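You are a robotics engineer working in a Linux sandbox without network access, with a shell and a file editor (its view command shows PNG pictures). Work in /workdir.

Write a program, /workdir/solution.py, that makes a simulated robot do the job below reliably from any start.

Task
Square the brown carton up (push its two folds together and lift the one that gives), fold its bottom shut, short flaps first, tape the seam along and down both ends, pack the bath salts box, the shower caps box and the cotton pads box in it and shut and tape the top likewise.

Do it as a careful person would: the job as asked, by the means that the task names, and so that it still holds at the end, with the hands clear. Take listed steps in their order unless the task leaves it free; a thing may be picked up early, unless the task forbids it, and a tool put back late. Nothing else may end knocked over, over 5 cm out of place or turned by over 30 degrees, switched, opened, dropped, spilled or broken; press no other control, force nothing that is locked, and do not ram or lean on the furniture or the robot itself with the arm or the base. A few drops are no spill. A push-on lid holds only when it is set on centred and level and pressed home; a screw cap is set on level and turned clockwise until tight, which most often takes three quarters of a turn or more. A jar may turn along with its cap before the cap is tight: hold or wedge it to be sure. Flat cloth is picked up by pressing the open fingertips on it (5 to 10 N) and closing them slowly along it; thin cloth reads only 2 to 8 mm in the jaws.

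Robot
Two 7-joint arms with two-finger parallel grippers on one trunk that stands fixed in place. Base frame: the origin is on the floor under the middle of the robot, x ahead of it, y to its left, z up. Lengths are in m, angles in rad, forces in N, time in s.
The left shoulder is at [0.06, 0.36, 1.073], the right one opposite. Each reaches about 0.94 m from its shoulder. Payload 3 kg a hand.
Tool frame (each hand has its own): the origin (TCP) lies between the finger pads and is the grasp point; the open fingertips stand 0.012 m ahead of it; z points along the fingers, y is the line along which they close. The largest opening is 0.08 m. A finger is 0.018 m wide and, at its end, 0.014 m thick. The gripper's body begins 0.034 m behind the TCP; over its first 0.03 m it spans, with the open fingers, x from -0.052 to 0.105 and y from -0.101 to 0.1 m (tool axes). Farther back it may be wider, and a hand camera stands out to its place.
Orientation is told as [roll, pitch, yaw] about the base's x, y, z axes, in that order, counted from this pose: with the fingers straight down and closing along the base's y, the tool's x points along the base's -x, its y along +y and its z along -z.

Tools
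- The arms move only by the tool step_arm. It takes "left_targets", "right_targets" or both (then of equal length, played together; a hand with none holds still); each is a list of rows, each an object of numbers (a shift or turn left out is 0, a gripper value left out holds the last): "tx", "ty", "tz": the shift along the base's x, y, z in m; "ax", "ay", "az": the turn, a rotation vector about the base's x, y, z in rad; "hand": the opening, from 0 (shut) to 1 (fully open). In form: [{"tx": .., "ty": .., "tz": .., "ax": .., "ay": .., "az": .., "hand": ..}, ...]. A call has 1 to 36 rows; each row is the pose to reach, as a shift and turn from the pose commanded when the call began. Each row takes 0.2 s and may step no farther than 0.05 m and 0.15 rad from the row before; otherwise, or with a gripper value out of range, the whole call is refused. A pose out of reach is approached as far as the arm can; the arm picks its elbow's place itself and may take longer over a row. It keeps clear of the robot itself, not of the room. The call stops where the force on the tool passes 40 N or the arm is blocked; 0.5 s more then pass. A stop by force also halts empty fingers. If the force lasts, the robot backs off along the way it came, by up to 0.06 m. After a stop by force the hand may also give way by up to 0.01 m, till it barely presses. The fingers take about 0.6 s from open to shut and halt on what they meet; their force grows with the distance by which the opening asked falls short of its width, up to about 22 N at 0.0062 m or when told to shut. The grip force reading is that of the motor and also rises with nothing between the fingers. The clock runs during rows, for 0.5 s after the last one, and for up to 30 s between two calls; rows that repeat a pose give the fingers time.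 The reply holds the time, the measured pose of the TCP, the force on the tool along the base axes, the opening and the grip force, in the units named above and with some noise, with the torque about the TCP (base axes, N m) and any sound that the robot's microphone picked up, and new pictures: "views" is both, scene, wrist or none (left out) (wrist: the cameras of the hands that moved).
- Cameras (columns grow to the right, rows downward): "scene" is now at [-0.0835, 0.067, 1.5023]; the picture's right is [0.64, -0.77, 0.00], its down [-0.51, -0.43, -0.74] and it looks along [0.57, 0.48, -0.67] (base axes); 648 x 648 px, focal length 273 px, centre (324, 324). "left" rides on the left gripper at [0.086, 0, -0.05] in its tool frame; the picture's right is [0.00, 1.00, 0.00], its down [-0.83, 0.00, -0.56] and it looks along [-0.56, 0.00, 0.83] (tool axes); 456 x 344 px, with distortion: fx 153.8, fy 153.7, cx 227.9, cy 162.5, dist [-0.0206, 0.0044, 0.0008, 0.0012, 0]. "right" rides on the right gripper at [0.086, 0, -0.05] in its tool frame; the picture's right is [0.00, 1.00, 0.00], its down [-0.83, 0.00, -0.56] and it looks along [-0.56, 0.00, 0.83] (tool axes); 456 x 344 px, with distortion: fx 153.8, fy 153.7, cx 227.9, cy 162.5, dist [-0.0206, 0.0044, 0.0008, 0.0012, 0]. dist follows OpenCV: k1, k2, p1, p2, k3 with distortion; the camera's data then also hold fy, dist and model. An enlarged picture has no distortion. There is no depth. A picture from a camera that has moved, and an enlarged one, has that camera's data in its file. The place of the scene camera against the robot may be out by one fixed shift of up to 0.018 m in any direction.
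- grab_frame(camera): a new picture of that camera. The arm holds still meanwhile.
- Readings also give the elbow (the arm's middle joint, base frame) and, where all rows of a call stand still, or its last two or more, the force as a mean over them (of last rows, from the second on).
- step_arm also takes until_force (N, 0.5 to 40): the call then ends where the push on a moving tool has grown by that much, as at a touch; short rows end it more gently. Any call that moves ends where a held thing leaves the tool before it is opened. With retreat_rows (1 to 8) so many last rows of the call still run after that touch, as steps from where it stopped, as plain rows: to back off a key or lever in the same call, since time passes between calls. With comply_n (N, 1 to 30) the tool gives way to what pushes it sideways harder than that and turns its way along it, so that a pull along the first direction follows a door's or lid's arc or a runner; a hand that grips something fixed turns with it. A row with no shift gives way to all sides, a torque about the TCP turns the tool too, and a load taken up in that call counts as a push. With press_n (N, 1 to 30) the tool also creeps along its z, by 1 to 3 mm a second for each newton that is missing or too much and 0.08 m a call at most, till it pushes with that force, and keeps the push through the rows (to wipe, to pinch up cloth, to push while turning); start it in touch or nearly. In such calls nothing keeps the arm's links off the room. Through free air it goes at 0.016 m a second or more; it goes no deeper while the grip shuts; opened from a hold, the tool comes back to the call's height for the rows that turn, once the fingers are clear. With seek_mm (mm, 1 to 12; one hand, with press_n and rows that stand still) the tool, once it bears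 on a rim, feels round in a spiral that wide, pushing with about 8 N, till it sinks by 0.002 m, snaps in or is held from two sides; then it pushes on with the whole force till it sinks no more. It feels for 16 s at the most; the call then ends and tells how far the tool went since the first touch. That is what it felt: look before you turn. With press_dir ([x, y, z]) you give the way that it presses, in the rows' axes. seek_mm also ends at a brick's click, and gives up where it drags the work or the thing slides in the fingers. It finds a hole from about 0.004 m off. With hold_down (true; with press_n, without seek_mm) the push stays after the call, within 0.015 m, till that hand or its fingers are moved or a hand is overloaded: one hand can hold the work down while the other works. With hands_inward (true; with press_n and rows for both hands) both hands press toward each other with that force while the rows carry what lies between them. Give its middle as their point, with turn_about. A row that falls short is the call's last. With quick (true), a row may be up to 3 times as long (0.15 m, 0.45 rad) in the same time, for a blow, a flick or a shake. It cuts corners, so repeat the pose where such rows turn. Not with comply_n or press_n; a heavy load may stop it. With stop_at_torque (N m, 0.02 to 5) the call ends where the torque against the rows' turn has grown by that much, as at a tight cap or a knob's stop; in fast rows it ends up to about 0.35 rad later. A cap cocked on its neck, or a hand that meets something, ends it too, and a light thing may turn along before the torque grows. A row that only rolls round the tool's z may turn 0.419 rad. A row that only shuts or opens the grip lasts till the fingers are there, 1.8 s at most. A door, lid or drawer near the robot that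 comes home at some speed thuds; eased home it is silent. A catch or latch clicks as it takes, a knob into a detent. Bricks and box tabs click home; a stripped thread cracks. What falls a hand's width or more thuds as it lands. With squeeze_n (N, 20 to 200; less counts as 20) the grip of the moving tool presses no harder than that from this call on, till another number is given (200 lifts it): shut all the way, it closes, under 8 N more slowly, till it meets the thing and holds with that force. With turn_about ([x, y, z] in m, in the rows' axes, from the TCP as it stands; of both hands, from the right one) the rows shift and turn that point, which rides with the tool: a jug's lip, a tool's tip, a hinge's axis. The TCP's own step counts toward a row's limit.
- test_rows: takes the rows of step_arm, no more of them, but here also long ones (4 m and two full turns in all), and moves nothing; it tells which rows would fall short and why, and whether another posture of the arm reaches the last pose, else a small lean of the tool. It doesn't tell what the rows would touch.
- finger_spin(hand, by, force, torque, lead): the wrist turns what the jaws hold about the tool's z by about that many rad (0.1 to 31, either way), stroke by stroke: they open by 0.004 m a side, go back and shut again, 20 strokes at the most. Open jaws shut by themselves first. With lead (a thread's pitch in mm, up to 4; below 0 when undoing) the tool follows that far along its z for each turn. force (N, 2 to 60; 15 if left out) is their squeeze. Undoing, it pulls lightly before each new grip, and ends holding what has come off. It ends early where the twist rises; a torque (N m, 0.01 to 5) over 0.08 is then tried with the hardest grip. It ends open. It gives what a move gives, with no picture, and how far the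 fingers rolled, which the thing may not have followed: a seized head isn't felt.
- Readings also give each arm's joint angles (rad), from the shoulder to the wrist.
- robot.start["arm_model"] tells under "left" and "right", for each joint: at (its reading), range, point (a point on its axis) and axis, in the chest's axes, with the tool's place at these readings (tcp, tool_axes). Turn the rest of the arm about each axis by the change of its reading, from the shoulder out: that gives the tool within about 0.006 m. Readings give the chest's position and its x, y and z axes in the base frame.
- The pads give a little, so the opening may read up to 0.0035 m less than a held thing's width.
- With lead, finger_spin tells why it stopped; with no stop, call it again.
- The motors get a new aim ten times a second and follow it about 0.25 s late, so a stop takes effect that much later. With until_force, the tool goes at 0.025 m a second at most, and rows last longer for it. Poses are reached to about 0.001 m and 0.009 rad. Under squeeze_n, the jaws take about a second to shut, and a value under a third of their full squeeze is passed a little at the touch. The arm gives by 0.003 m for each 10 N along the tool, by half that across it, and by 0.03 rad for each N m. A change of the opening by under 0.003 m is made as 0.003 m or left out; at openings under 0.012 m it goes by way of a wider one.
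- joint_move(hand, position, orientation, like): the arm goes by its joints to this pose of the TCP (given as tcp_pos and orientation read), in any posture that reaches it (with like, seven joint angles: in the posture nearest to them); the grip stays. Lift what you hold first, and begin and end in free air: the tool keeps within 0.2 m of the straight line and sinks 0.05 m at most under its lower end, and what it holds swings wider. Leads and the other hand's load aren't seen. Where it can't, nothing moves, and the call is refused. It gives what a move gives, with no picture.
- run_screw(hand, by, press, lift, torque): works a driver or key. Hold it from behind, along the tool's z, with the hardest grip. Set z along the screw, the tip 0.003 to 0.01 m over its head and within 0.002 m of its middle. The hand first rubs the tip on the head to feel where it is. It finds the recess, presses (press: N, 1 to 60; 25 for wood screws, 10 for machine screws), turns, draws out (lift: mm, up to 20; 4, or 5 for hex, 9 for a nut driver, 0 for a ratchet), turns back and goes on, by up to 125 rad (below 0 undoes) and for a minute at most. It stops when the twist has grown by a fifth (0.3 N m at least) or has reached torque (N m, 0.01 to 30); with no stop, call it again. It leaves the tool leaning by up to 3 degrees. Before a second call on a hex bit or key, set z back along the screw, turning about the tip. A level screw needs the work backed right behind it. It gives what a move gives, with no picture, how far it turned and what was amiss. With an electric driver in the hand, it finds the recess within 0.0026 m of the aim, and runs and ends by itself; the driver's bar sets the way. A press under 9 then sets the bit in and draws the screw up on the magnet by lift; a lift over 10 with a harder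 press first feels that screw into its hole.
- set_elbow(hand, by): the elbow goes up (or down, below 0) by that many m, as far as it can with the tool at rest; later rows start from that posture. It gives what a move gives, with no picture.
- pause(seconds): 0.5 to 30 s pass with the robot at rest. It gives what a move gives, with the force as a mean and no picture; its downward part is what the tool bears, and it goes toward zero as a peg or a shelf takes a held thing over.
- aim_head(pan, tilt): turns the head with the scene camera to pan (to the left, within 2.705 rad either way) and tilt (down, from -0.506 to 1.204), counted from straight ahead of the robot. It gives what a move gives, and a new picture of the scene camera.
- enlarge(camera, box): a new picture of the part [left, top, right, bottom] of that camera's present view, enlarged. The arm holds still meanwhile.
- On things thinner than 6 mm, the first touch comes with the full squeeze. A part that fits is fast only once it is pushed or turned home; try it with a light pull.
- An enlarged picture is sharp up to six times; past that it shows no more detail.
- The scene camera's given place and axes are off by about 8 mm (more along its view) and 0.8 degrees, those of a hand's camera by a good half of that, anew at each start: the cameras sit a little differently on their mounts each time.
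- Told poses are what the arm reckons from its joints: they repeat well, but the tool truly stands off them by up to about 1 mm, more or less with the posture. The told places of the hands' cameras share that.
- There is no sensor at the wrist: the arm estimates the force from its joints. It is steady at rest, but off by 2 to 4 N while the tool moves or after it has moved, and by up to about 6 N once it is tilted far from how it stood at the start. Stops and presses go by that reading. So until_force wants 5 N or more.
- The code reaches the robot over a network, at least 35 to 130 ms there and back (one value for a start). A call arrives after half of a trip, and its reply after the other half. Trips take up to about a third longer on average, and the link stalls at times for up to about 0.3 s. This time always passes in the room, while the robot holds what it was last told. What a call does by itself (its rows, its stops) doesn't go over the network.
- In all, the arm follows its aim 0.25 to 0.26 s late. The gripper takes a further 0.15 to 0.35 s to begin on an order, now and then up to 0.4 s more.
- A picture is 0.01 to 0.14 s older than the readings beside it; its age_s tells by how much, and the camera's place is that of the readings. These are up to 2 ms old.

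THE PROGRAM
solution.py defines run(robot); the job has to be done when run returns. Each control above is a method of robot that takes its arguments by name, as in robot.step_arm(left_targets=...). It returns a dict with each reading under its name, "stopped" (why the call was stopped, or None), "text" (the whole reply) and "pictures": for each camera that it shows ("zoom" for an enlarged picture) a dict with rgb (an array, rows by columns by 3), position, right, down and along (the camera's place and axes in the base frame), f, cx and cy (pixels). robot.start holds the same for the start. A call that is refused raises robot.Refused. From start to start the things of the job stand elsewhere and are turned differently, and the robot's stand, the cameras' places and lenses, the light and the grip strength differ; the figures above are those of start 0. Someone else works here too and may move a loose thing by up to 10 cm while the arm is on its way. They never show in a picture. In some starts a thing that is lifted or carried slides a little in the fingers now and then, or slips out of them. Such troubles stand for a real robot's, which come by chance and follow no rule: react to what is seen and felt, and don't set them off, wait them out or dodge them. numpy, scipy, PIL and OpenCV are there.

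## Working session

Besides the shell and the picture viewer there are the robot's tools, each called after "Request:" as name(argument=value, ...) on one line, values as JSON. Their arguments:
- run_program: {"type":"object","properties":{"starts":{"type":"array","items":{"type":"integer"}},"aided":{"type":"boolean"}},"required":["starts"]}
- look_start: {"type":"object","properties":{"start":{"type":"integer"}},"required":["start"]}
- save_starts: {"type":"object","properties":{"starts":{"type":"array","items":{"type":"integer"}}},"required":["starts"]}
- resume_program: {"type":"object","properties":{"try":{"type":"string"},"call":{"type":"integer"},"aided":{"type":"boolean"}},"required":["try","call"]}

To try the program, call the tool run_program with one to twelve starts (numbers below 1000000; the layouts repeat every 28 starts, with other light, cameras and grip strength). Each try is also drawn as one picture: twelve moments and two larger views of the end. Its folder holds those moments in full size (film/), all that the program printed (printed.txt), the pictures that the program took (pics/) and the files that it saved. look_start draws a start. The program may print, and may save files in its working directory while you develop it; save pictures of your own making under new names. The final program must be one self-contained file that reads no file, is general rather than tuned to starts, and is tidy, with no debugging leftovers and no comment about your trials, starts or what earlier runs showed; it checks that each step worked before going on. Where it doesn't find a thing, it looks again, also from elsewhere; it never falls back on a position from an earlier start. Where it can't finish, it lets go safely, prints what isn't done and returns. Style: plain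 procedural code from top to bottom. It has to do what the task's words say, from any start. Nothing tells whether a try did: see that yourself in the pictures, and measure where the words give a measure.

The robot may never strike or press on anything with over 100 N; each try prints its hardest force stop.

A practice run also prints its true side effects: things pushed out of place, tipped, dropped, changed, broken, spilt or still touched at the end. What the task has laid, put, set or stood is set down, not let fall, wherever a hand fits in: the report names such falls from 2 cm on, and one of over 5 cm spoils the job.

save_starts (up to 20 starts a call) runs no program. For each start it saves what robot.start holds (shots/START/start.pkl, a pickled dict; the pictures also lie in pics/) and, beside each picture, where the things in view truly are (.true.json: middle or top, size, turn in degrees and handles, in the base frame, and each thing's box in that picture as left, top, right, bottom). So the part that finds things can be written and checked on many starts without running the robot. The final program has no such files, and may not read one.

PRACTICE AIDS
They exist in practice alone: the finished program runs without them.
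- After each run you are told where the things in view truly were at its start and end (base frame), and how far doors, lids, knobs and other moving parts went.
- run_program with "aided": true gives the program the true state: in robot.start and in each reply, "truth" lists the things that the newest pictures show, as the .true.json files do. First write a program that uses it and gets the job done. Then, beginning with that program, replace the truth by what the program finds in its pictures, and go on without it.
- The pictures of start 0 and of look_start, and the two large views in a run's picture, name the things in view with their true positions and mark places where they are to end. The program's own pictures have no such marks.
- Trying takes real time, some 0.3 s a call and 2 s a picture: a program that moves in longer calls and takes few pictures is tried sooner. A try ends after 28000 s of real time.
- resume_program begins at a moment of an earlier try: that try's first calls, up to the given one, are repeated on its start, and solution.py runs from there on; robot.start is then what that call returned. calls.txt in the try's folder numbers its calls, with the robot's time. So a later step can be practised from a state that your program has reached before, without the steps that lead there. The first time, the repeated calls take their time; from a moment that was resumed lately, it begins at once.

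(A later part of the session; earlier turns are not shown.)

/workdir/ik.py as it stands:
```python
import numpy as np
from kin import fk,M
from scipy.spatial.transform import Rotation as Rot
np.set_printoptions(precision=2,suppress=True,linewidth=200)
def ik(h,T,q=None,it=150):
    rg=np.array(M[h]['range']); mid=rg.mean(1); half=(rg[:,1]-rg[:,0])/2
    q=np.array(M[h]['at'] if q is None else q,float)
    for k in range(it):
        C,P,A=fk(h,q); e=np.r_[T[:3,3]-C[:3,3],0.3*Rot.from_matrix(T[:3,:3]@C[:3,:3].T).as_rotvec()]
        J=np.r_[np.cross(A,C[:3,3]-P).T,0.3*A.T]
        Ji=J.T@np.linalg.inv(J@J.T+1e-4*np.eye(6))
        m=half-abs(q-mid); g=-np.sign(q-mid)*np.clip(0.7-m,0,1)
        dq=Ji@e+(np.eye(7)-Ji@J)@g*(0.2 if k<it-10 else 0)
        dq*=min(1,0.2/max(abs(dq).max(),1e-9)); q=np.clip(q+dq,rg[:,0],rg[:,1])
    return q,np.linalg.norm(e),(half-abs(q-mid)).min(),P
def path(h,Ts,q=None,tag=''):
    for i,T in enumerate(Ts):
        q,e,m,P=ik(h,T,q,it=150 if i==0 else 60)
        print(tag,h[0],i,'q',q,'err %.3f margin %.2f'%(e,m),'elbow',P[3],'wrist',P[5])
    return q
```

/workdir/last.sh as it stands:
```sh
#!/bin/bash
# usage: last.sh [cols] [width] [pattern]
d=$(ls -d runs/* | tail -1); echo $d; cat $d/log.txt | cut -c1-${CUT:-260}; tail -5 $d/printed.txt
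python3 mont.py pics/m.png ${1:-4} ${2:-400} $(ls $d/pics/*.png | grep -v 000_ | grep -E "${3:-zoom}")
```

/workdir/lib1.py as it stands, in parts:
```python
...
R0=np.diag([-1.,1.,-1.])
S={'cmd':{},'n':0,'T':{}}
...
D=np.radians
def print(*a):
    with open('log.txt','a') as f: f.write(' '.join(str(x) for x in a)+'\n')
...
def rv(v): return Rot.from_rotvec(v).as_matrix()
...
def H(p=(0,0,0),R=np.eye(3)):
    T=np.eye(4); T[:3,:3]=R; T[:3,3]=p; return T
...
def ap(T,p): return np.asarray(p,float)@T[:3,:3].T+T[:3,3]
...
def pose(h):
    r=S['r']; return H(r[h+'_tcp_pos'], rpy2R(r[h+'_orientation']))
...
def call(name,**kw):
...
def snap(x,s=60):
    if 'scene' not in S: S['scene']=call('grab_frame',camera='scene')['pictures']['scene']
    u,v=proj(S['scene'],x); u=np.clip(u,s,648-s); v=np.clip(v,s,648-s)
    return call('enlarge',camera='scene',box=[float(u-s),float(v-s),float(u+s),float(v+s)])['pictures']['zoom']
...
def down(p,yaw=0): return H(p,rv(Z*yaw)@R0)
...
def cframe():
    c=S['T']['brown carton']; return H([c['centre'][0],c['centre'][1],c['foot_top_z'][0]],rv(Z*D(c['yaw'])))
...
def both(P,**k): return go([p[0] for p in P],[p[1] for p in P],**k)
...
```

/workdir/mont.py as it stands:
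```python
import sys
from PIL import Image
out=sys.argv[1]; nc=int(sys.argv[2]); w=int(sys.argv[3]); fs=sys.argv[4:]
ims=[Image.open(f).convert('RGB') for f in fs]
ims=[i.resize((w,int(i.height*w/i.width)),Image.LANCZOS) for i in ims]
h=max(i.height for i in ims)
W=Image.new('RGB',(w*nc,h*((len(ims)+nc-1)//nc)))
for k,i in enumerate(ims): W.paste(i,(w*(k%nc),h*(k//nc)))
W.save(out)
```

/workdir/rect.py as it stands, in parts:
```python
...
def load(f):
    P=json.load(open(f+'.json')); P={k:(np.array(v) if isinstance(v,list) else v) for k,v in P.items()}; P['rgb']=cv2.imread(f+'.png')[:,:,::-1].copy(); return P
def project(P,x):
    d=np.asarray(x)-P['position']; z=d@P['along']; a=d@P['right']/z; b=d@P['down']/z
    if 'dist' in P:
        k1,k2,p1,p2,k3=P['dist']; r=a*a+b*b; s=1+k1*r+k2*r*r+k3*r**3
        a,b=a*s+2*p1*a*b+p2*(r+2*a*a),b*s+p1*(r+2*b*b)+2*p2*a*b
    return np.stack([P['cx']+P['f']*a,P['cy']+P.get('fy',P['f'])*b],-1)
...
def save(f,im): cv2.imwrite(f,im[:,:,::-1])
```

```bash
cd /workdir && CUT=170 ./last.sh 5 380
```

```text
runs/041_start14
4 grip B(1,3,50) y180 t0|w92.8 b:89,-,90,90 t:0,0,-9,0|L(1,75,153) f(-1,0,-1) o3 R(-121,-328,369) f(1,0,-2) o80
5 turned B(623,0,781) y90 t0|w92.8 b:89,-,90,90 t:0,0,-9,0|L(695,0,885) f(-3,-1,-1) o3 R(499,-330,1100) f(1,0,-1) o80
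8 ready B(0,0,50) y0 t0|w92.8 b:89,-,90,90 t:0,0,-9,-8|L(180,0,156) f(1,2,-1) o80 R(-180,0,156) f(0,-1,1) o80
10 flat B(0,0,50) y0 t0|w92.8 b:89,-,90,90? t:86,84,-9,-8|L(120,-1,112) f(-4,-1,6) o80 R(-119,0,111) f(3,0,3) o80
11 over B(0,0,50) y0 t0|w92.8 b:89,-,90,90? t:116,92,-9,-8|L(119,-1,107) f(-3,0,11) o80 R(-121,0,95) f(1,0,8) o80
14 rest B(0,0,50) y0 t0|w92.8 b:89,-,90,90? t:69,54,-9,-8|L(122,0,196) f(1,1,-1) o80 R(-123,0,196) f(1,-2,-2) o80
17 turned B(620,0,781) y90 t0|w92.8 b:89,-,90,90? t:69,54,-9,0|L(620,72,884) f(-1,0,0) o3 R(500,-330,1100) f(1,0,0) o80
21 over B(0,0,50) y180 t0|w92.8 b:89,-,90,90 t:69,54,-9,-8|L(0,35,161) f(-2,1,2) o80 R(0,-105,146) f(3,0,-1) o80
22 held B(-9,1,50) y-178 t0|w92.8 b:89,-,90,90 t:97,93,-9,-8|L(1,36,104) f(-2,2,12) o79 R(-1,-105,145) f(3,0,-1) o80
24 R20 B(-9,1,50) y-178 t0|w92.8 b:89,-,90,90 t:97,93,18,-8|L(1,36,104) f(-1,2,12) o79 R(0,-70,154) f(1,-2,1) o80
25 R45 B(-9,1,50) y-178 t0|w92.8 b:89,-,90,90 t:97,93,43,-8|L(1,36,104) f(-1,2,12) o79 R(-1,-52,140) f(3,-3,3) o80
27 R70 B(-9,1,50) y-178 t0|w92.8 b:89,-,90?,90 t:97,93,62,-8|L(1,36,104) f(-1,2,12) o79 R(-1,-46,129) f(3,1,9) o80
28 R96 B(-9,1,50) y-178 t0|w92.8 b:89,-,90?,90 t:97,93,87,-8|L(1,36,104) f(-1,2,12) o79 R(-1,-43,117) f(-1,2,9) o80
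30 Lout B(-9,1,50) y-178 t0|w92.8 b:89,-,90?,90 t:89,89,88,-8|L(-1,106,146) f(-2,1,1) o80 R(-1,-43,116) f(0,2,8) o80
31 L20 B(-7,-1,50) y-178 t0|w92.8 b:89,-,90?,90 t:89,89,89,19|L(1,70,155) f(-1,2,0) o80 R(0,-46,116) f(2,-3,7) o80
32 L45 B(-7,-1,50) y-178 t0|w92.8 b:89,-,90?,90 t:89,89,89,43|L(0,53,140) f(-2,3,4) o80 R(0,-46,116) f(2,-2,7) o80
33 L70 B(-7,-1,50) y-178 t0|w92.8 b:89,-,90?,90 t:89,89,89,63|L(1,47,129) f(-2,0,11) o80 R(0,-46,116) f(2,-3,7) o80
34 L96 B(-7,-1,50) y-178 t0|w92.8 b:89,-,90?,90 t:89,89,89,88|L(1,44,116) f(-1,-2,10) o80 R(0,-46,116) f(2,-3,7) o80
37 rest B(-8,-1,50) y-178 t0|w92.8 b:89,-,90?,90? t:88,88,52,51|L(0,107,214) f(0,0,1) o80 R(-1,-107,215) f(3,-2,-1) o80
```

View /workdir/pics/m.png

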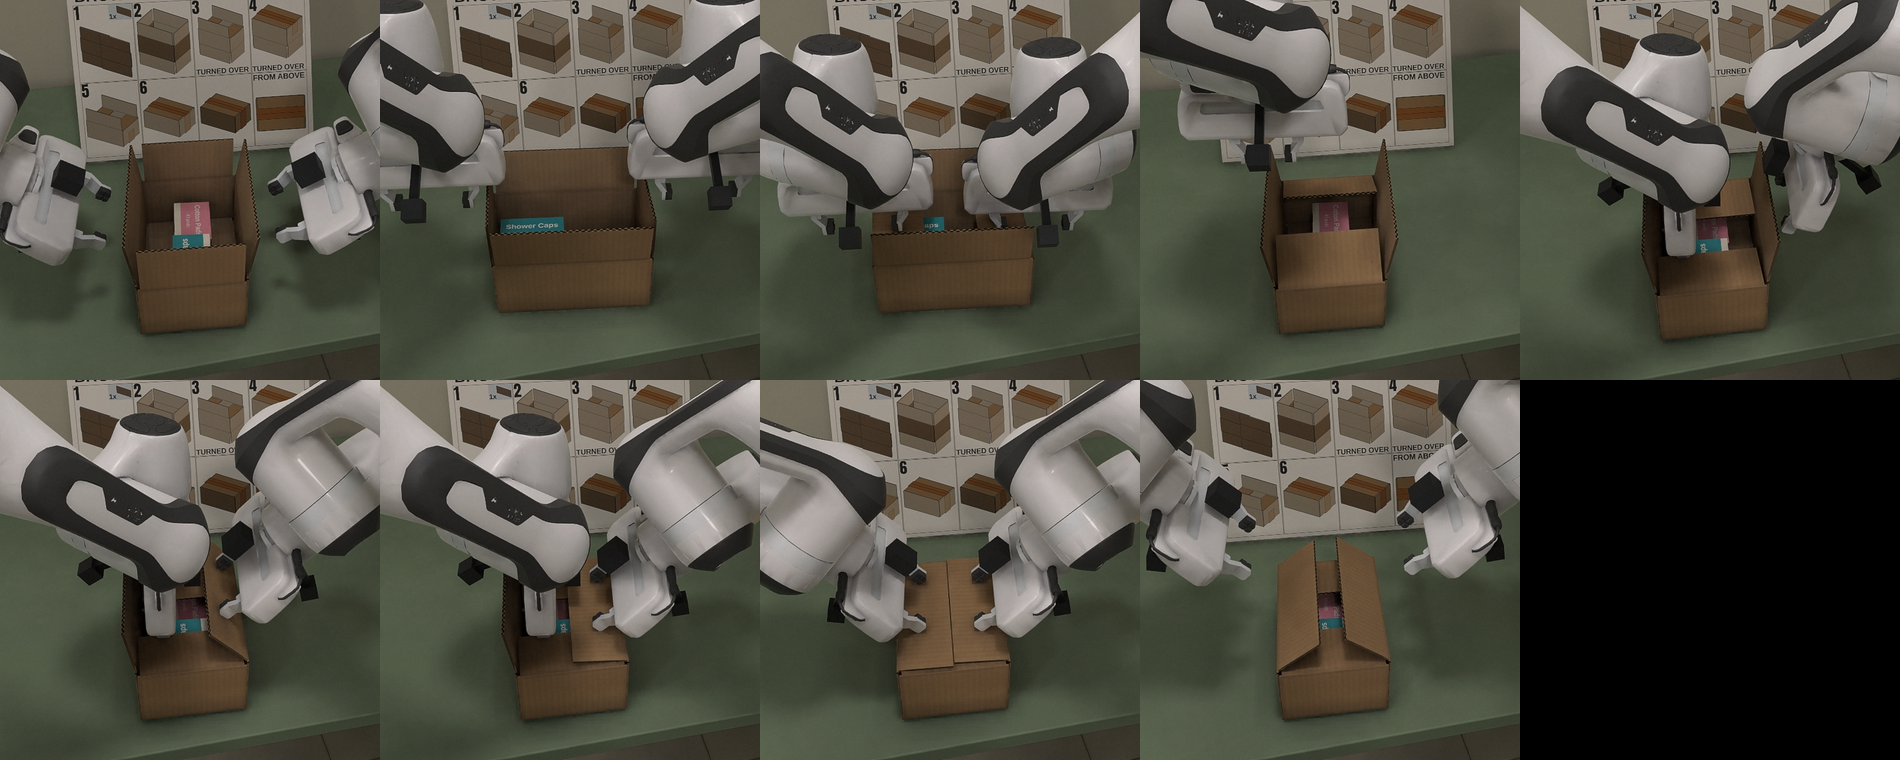

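```bash
cd /workdir && cp solution.py exp_top.py; cat > /tmp/col.py <<'E'
import sys; sys.path.insert(0,'/workdir')
from rect import *
C={}
im=np.full((800,1600,3),255,np.uint8)
col={'table':(0,160,0),'carton':(150,90,30),'bath':(120,0,200),'show':(0,170,170),'cott':(255,100,180),'handle':(255,0,0),'roll':(255,160,0),'leaf':(100,100,100)}
for s in range(28):
    P=load(f'/workdir/shots/{s}/pics/000_scene'); T={t['name']:t for t in json.load(open(f'/workdir/shots/{s}/pics/000_scene.true.json'))['things']}
    def at(t,pts):
        a=np.radians(t['yaw']); R=np.array([[np.cos(a),-np.sin(a),0],[np.sin(a),np.cos(a),0],[0,0,1]])
        uv=project(P,np.array(pts)@R.T+t['centre']).astype(int); return np.median(P['rgb'][uv[:,1].clip(0,647),uv[:,0].clip(0,647)].astype(float),0)+4
    g=[(x,y) for x in (-1,-.5,0,.5,1) for y in (-1,-.5,0,.5,1)]
    c={'table':at(T['brown carton'],[(.07+x*.1,.135+y*.005,0) for x,y in g]+[(-.12+x*.005,y*.1,0) for x,y in g]+[(.26+x*.005,y*.1,0) for x,y in g]),'carton':at(T['brown carton'],[(x*.08,y*.08,.01) for x,y in g])}
    for n in T:
        if n.endswith('box'): c[n[:4]]=at(T[n],[(x*.035,y*.018,T[n]['size'][2]/2) for x,y in g])
    if 'red tape gun' in T:
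        c['handle']=at(T['red tape gun'],[(-.09+x*.04,-.016+y*.004,.017) for x,y in g]); c['roll']=at(T['red tape gun'],[(.035+.047*np.cos(a),.008+.047*np.sin(a),.026) for a in range(25)])
    if 'leaflet' in T: c['leaf']=at(T['leaflet'],[(x*.19,y*.05,y*.07) for x,y in g])
    L=lambda v:np.log([v[0]/v[1],v[2]/v[1]])
    for k,v in c.items():
        C.setdefault(k,[]).append(np.r_[L(v)-L(c['table']),np.log(v.mean()/c['table'].mean())])
        for o,q in ((0,L(v)),(800,L(v)-L(c['table']))): cv2.circle(im,(int(o+350+q[0]*280),int(250-q[1]*400)),3,col[k],-1)
for o in (0,800):
    for a in np.arange(-1,1.6,.5): cv2.line(im,(int(o+350+a*280),0),(int(o+350+a*280),800),(200,200,200)); cv2.line(im,(0,int(250-a*400)),(1600,int(250-a*400)),(200,200,200))
for k,v in C.items(): print(k,np.median(v,0).round(2),np.percentile(v,[15,85],axis=0).round(2).tolist())
save('/workdir/pics/m.png',cv2.resize(im,None,fx=.75,fy=.75,interpolation=cv2.INTER_AREA))
E
python3 /tmp/col.py
cat lib1.py > solution.py; cat >> solution.py <<'E'
def main():
    import pickle
    out=[]
    S['scene']=call('aim_head',pan=0.,tilt=.8)['pictures']['scene']
    for x,y,z,yaw,tilt in ((.5,.22,1.05,60,0),(.5,.22,.87,90,0),(.7,.22,.87,60,0),(.7,.22,1.0,0,0),(.65,.22,.95,-80,0),(.65,.22,.95,0,35),(.65,.25,.95,60,45),(.72,.5,.87,60,0),(.5,.5,.87,60,0)):
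        P=[H([x,s*y,z],rv(-X*s*D(tilt))@rv(Z*s*D(yaw))@R0) for s in (1,-1)]
        both([P],hold=2,lh=1,rh=1)
        for h in ('left','right'):
            T=pose(h); out.append((h,T,snap(ap(T,[.093,0,-.065]),54)))
    both([[down([.4,.62,1.1]),down([.4,-.62,1.1])]],hold=1)
    sc=call('grab_frame',camera='scene')['pictures']['scene']
    wide=snap([.68,-.05,.74],215)
    near={n:snap(S['T'][n]['centre'] if 'carton' not in n else ap(cframe(),[.07,0,0]),70 if 'carton' in n else 54) for n in ('brown carton','red tape gun','bath salts box','shower caps box','cotton pads box')}
    pickle.dump((out,sc,wide,near,S['T']),open('cal.pkl','wb'))
E
python3 dry.py 2>/dev/null | tail -5
```

```text
call 5 left margin 0.15 row 4 [ 0.048  0.125  0.251  2.53  -0.066  0.492  1.926] [0.5  0.22 0.87]
call 5 right margin 0.17 row 4 [ 0.166  0.122  0.137  2.53  -0.035  0.491  1.904] [ 0.5  -0.22  0.87]
call 8 left margin 0.29 row 0 [ 0.15   0.208  0.128  2.401 -0.052  0.535  1.787] [0.54 0.22 0.87]
dry ok 37 callsTraceback (most recent call last):
  File "/tmp/col.py", line 12, in <module>
    c={'table':at(T['brown carton'],[(.07+x*.1,.135+y*.005,0) for x,y in g]+[(-.12+x*.005,y*.1,0) for x,y in g]+[(.26+x*.005,y*.1,0) for x,y in g]),'carton':at(T['brown carton'],[(x*.08,y*.08,.01) for x,y in g])}
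                  ~^^^^^^^^^^^^^^^^
KeyError: 'brown carton'
```

View /workdir/pics/m.png

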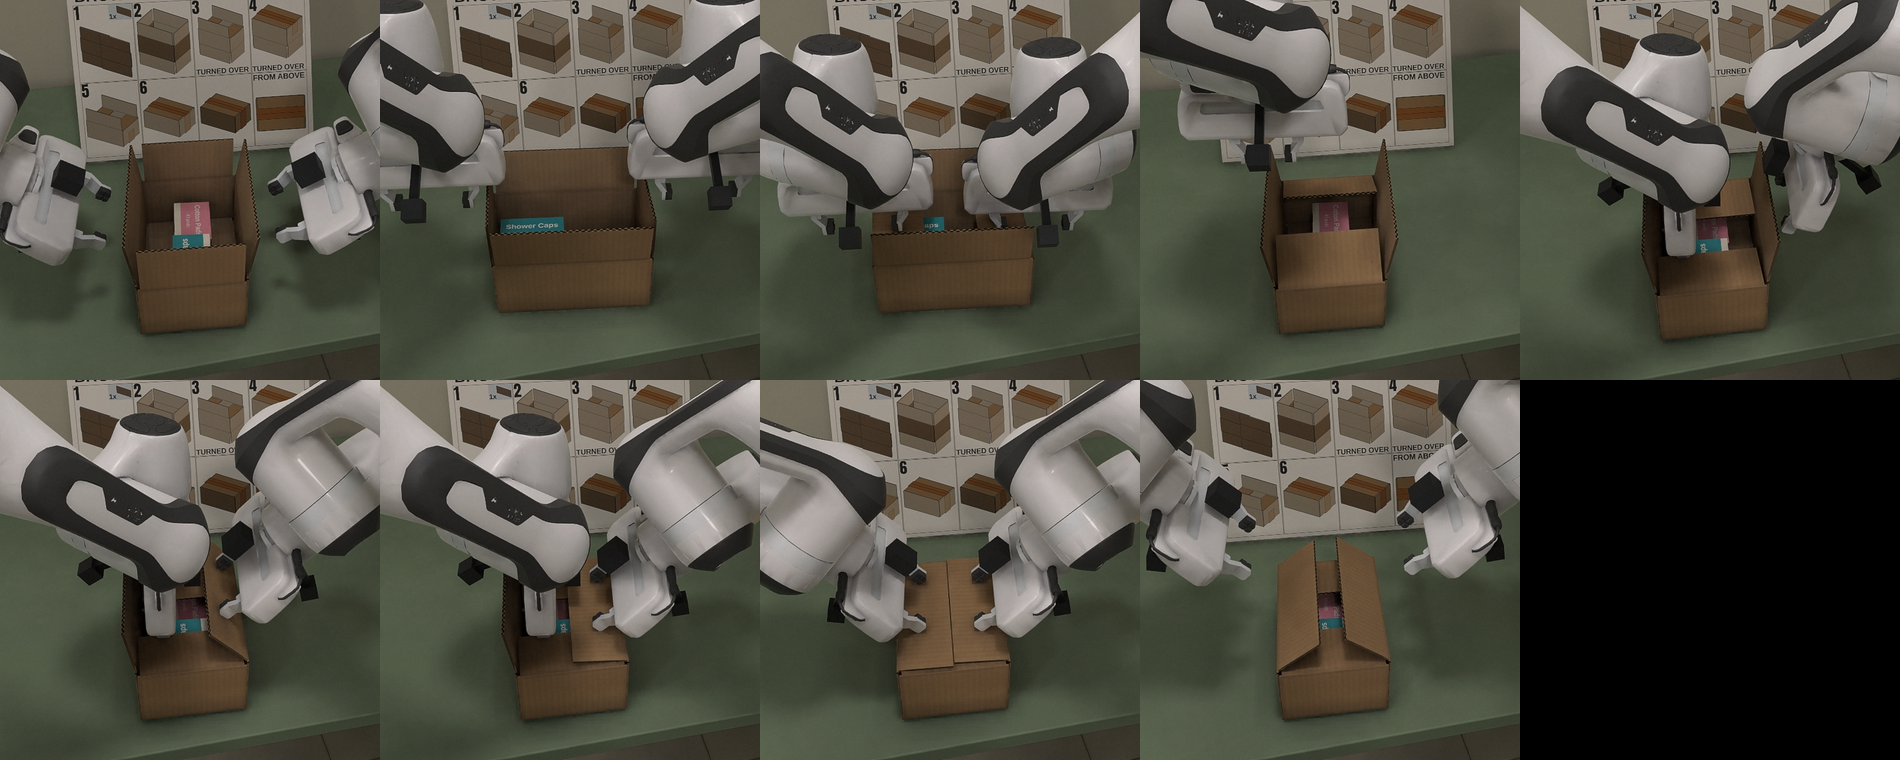

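```bash
cd /workdir; sed -i "s/^    def at(t,pts):/    if 'brown carton' not in T: continue\n    def at(t,pts):/" /tmp/col.py && python3 /tmp/col.py; sed -i 's/(.5,.22,.87,90,0)/(.5,.22,.87,60,0)/' solution.py
```

```text
table [0. 0. 0.] [[0.0, 0.0, 0.0], [0.0, 0.0, 0.0]]
carton [ 0.28 -0.1   0.03] [[0.2, -0.18, -0.07], [0.33, -0.05, 0.12]]
bath [0.16 0.52 0.24] [[0.07, 0.46, 0.06], [0.22, 0.62, 0.3]]
show [-0.48  0.2   0.15] [[-0.77, 0.16, -0.03], [-0.31, 0.24, 0.22]]
cott [0.39 0.29 0.53] [[0.22, 0.25, 0.33], [0.43, 0.32, 0.6]]
handle [ 1.08  0.08 -0.3 ] [[0.86, 0.0, -0.57], [1.17, 0.3, -0.17]]
roll [ 0.54 -0.26 -0.4 ] [[0.34, -0.56, -0.49], [0.6, 0.02, -0.04]]
leaf [0.06 0.2  0.49] [[0.03, 0.17, 0.41], [0.09, 0.25, 0.52]]
```

View /workdir/pics/m.png

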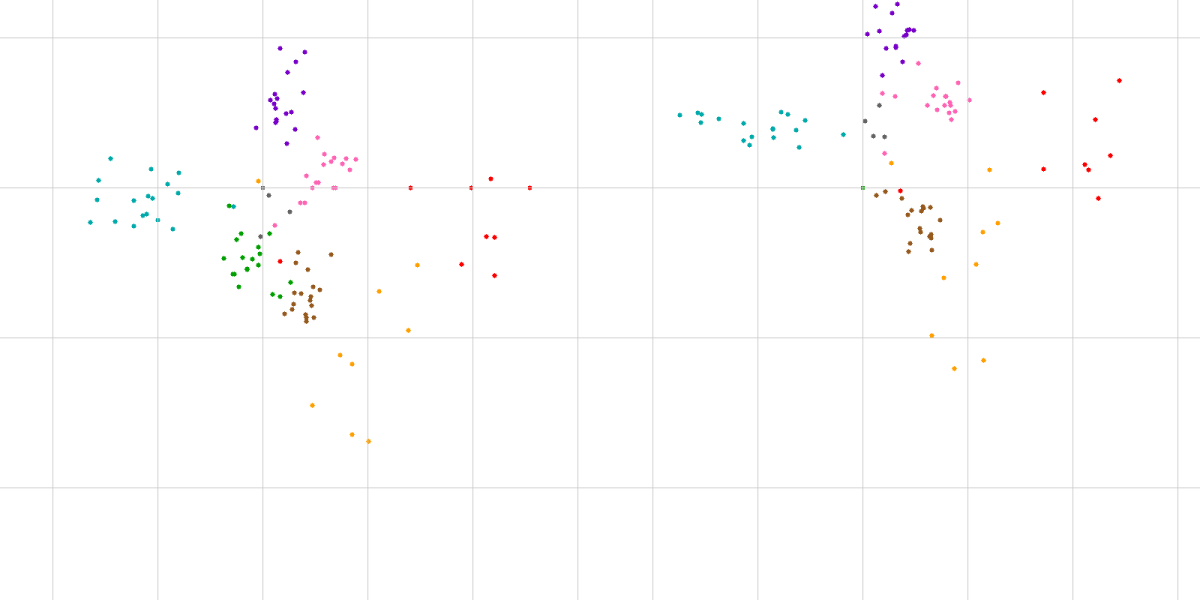

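Request:
run_program(starts=[6,9,15], aided=true)

```text
start 6: the program ran to its end; ended at 29 s after 36 calls; force stops 0; side effects: none; picture: runs/042_start6/film.png
truly, at the start (base frame, m): brown carton middle [0.694, 0.018, 0.733], turned -92.0 degrees; bath salts box middle [0.562, 0.198, 0.756], turned 37.0 degrees; brown carton inside top [0.651, 0.02, 0.805], turned -92.0 degrees; shower caps box middle [0.512, 0.308, 0.747], turned -162.0 degrees; cotton pads box middle [0.621, 0.326, 0.758], turned -157.0 degrees; brown carton back bottom flap middle [0.605, -0.119, 0.742], turned to 0.0 degrees (shut 90.0, open 0.0); brown carton front bottom flap middle [0.61, 0.021, 0.733], turned to 0.0 degrees (shut 90.0, open 0.0); brown carton right bottom flap middle [0.608, -0.154, 0.735], turned to -0.0 degrees (shut 90.0, open 0.0); brown carton left bottom flap middle [0.615, 0.056, 0.739], turned to 0.0 degrees (shut 90.0, open 0.0); brown carton back wall middle [0.689, -0.121, 0.742], turned to 178.0 degrees (shut 90.0, open 0.0); brown carton left wall middle [0.695, 0.053, 0.739], turned to 2.0 degrees (shut 90.0, open 0.0)
truly, at the end (base frame, m): brown carton middle [0.694, 0.018, 0.733], turned -92.0 degrees; bath salts box middle [0.562, 0.198, 0.756], turned 37.0 degrees; brown carton inside top [0.651, 0.02, 0.805], turned -92.0 degrees; shower caps box middle [0.512, 0.308, 0.747], turned -162.0 degrees; cotton pads box middle [0.621, 0.326, 0.758], turned -157.0 degrees
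truly, parts that move: brown carton back bottom flap turns from 90 (shut) to 0 (open) degrees: 0 at the start, 0 to 0 on the way, 0 at the end; brown carton front bottom flap turns from 90 (shut) to 0 (open) degrees: 0 at the start, 0 to 0 on the way, 0 at the end; brown carton right bottom flap turns from 90 (shut) to 0 (open) degrees: -0 at the start, -0 to -0 on the way, -0 at the end; brown carton left bottom flap turns from 90 (shut) to 0 (open) degrees: 0 at the start, 0 to 0 on the way, 0 at the end; brown carton back wall turns from 90 (shut) to 0 (open) degrees: 178 at the start, 178 to 178 on the way, 178 at the end; brown carton left wall turns from 90 (shut) to 0 (open) degrees: 2 at the start, 2 to 2 on the way, 2 at the end; brown carton back top flap turns from 90 (shut) to 0 (open) degrees: 0 at the start, 0 to 0 on the way, 0 at the end; brown carton left top flap turns from 90 (shut) to 0 (open) degrees: 0 at the start, 0 to 0 on the way, 0 at the end

start 9: the program ran to its end; ended at 29 s after 36 calls; force stops 0; side effects: none; picture: runs/042_start9/film.png
truly, at the start (base frame, m): bath salts box middle [0.504, 0.248, 0.757], turned -14.0 degrees; brown carton inside top [0.679, 0.119, 0.805], turned -85.0 degrees; shower caps box middle [0.565, 0.379, 0.748], turned 73.0 degrees; cotton pads box middle [0.725, 0.338, 0.759], turned -99.0 degrees; brown carton back bottom flap middle [0.649, -0.024, 0.743], turned to 0.0 degrees (shut 90.0, open 0.0); brown carton right bottom flap middle [0.656, -0.059, 0.736], turned to -0.0 degrees (shut 90.0, open 0.0); brown carton front bottom flap middle [0.637, 0.115, 0.734], turned to 0.0 degrees (shut 90.0, open 0.0); brown carton back wall middle [0.733, -0.017, 0.743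], turned to 178.0 degrees (shut 90.0, open 0.0); brown carton left bottom flap middle [0.638, 0.151, 0.74], turned to 0.0 degrees (shut 90.0, open 0.0); brown carton left wall middle [0.718, 0.158, 0.74], turned to 2.0 degrees (shut 90.0, open 0.0); red tape gun middle [0.739, -0.299, 0.761], turned 34.0 degrees; brown carton back top flap middle [0.816, -0.009, 0.743], turned to 0.0 degrees (shut 90.0, open 0.0)
truly, at the end (base frame, m): brown carton middle [0.721, 0.123, 0.734], turned -85.0 degrees; bath salts box middle [0.504, 0.248, 0.757], turned -14.0 degrees; brown carton inside top [0.679, 0.119, 0.805], turned -85.0 degrees; shower caps box middle [0.565, 0.379, 0.748], turned 73.0 degrees; cotton pads box middle [0.725, 0.338, 0.759], turned -99.0 degrees
truly, parts that move: brown carton back bottom flap turns from 90 (shut) to 0 (open) degrees: 0 at the start, 0 to 0 on the way, 0 at the end; brown carton right bottom flap turns from 90 (shut) to 0 (open) degrees: -0 at the start, -0 to -0 on the way, -0 at the end; brown carton front bottom flap turns from 90 (shut) to 0 (open) degrees: 0 at the start, 0 to 0 on the way, 0 at the end; brown carton back wall turns from 90 (shut) to 0 (open) degrees: 178 at the start, 178 to 178 on the way, 178 at the end; brown carton left bottom flap turns from 90 (shut) to 0 (open) degrees: 0 at the start, 0 to 0 on the way, 0 at the end; brown carton left wall turns from 90 (shut) to 0 (open) degrees: 2 at the start, 2 to 2 on the way, 2 at the end; brown carton back top flap turns from 90 (shut) to 0 (open) degrees: 0 at the start, 0 to 0 on the way, 0 at the end; brown carton left top flap turns from 90 (shut) to 0 (open) degrees: 0 at the start, 0 to 0 on the way, 0 at the end

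start 15: the program ran to its end; ended at 28 s after 36 calls; force stops 0; side effects: none; picture: runs/042_start15/film.png
truly, at the start (base frame, m): bath salts box middle [0.757, 0.215, 0.768], turned -137.0 degrees; brown carton inside top [0.676, -0.204, 0.817], turned -100.0 degrees; shower caps box middle [0.691, 0.049, 0.759], turned 39.0 degrees; cotton pads box middle [0.867, -0.006, 0.77], turned -70.0 degrees; brown carton back bottom flap middle [0.612, -0.335, 0.754], turned to 0.0 degrees (shut 90.0, open 0.0); brown carton back wall middle [0.694, -0.349, 0.754], turned to 178.0 degrees (shut 90.0, open 0.0); brown carton front bottom flap middle [0.635, -0.197, 0.745], turned to 0.0 degrees (shut 90.0, open 0.0); brown carton left bottom flap middle [0.645, -0.163, 0.751], turned to 0.0 degrees (shut 90.0, open 0.0); brown carton back top flap middle [0.777, -0.363, 0.754], turned to 0.0 degrees (shut 90.0, open 0.0); brown carton left wall middle [0.723, -0.177, 0.751], turned to 2.0 degrees (shut 90.0, open 0.0); brown carton front top flap middle [0.8, -0.225, 0.745], turned to 0.0 degrees (shut 90.0, open 0.0); brown carton left top flap middle [0.802, -0.19, 0.751], turned to 0.0 degrees (shut 90.0, open 0.0)
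truly, at the end (base frame, m): brown carton middle [0.718, -0.211, 0.745], turned -100.0 degrees; bath salts box middle [0.757, 0.215, 0.768], turned -137.0 degrees; brown carton inside top [0.676, -0.204, 0.817], turned -100.0 degrees; shower caps box middle [0.691, 0.049, 0.759], turned 39.0 degrees; cotton pads box middle [0.867, -0.006, 0.77], turned -70.0 degrees
truly, parts that move: brown carton back bottom flap turns from 90 (shut) to 0 (open) degrees: 0 at the start, 0 to 0 on the way, 0 at the end; brown carton back wall turns from 90 (shut) to 0 (open) degrees: 178 at the start, 178 to 178 on the way, 178 at the end; brown carton front bottom flap turns from 90 (shut) to 0 (open) degrees: 0 at the start, 0 to 0 on the way, 0 at the end; brown carton left bottom flap turns from 90 (shut) to 0 (open) degrees: 0 at the start, 0 to 0 on the way, 0 at the end; brown carton back top flap turns from 90 (shut) to 0 (open) degrees: 0 at the start, 0 to 0 on the way, 0 at the end; brown carton left wall turns from 90 (shut) to 0 (open) degrees: 2 at the start, 2 to 2 on the way, 2 at the end; brown carton front top flap turns from 90 (shut) to 0 (open) degrees: 0 at the start, 0 to 0 on the way, 0 at the end; brown carton left top flap turns from 90 (shut) to 0 (open) degrees: 0 at the start, 0 to 0 on the way, 0 at the end
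```

```bash
cd /workdir && python3 - <<'E'
import pickle,cv2,numpy as np
out,sc,wide,near,T=pickle.load(open('runs/042_start6/cal.pkl','rb'))
ims=[cv2.resize(o[2]['rgb'][124:524,124:524],(250,250),interpolation=cv2.INTER_AREA) for o in out]
a=np.vstack([np.hstack(ims[i:i+6]) for i in (0,6,12)])
b=np.hstack([cv2.resize(p['rgb'],(500,500),interpolation=cv2.INTER_AREA) for p in (wide,near['brown carton'],near['red tape gun'])])
a=np.vstack([a,b]); a=(255*(a/255.)**.7).astype('uint8')
cv2.imwrite('pics/m.png',a[:,:,::-1])
for p in (sc,wide,out[0][2]): print({k:v for k,v in p.items() if k!='rgb'},p['rgb'].shape)
E
```

```text
{'position': array([-6.3500e-02,  2.0000e-04,  1.4956e+00]), 'right': array([ 0.0025, -1.    ,  0.    ]), 'down': array([-0.7162, -0.0017, -0.6979]), 'along': array([ 0.6979,  0.0017, -0.7162]), 'f': 334.7, 'cx': 324.0, 'cy': 324.0, 'age_s': 0.031} (648, 648, 3)
{'position': array([-6.3400e-02,  3.0000e-04,  1.4956e+00]), 'right': array([ 0.0025, -1.    ,  0.    ]), 'down': array([-0.7163, -0.0018, -0.6978]), 'along': array([ 0.6978,  0.0017, -0.7163]), 'f': 504.4, 'cx': 299.1, 'cy': 326.4, 'age_s': 0.034} (648, 648, 3)
{'position': array([-6.3400e-02,  2.0000e-04,  1.4956e+00]), 'right': array([ 0.0025, -1.    ,  0.    ]), 'down': array([-0.7162, -0.0018, -0.6979]), 'along': array([ 0.6979,  0.0017, -0.7162]), 'f': 2008.2, 'cx': 760.8, 'cy': 655.8, 'age_s': 0.048} (648, 648, 3)
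```

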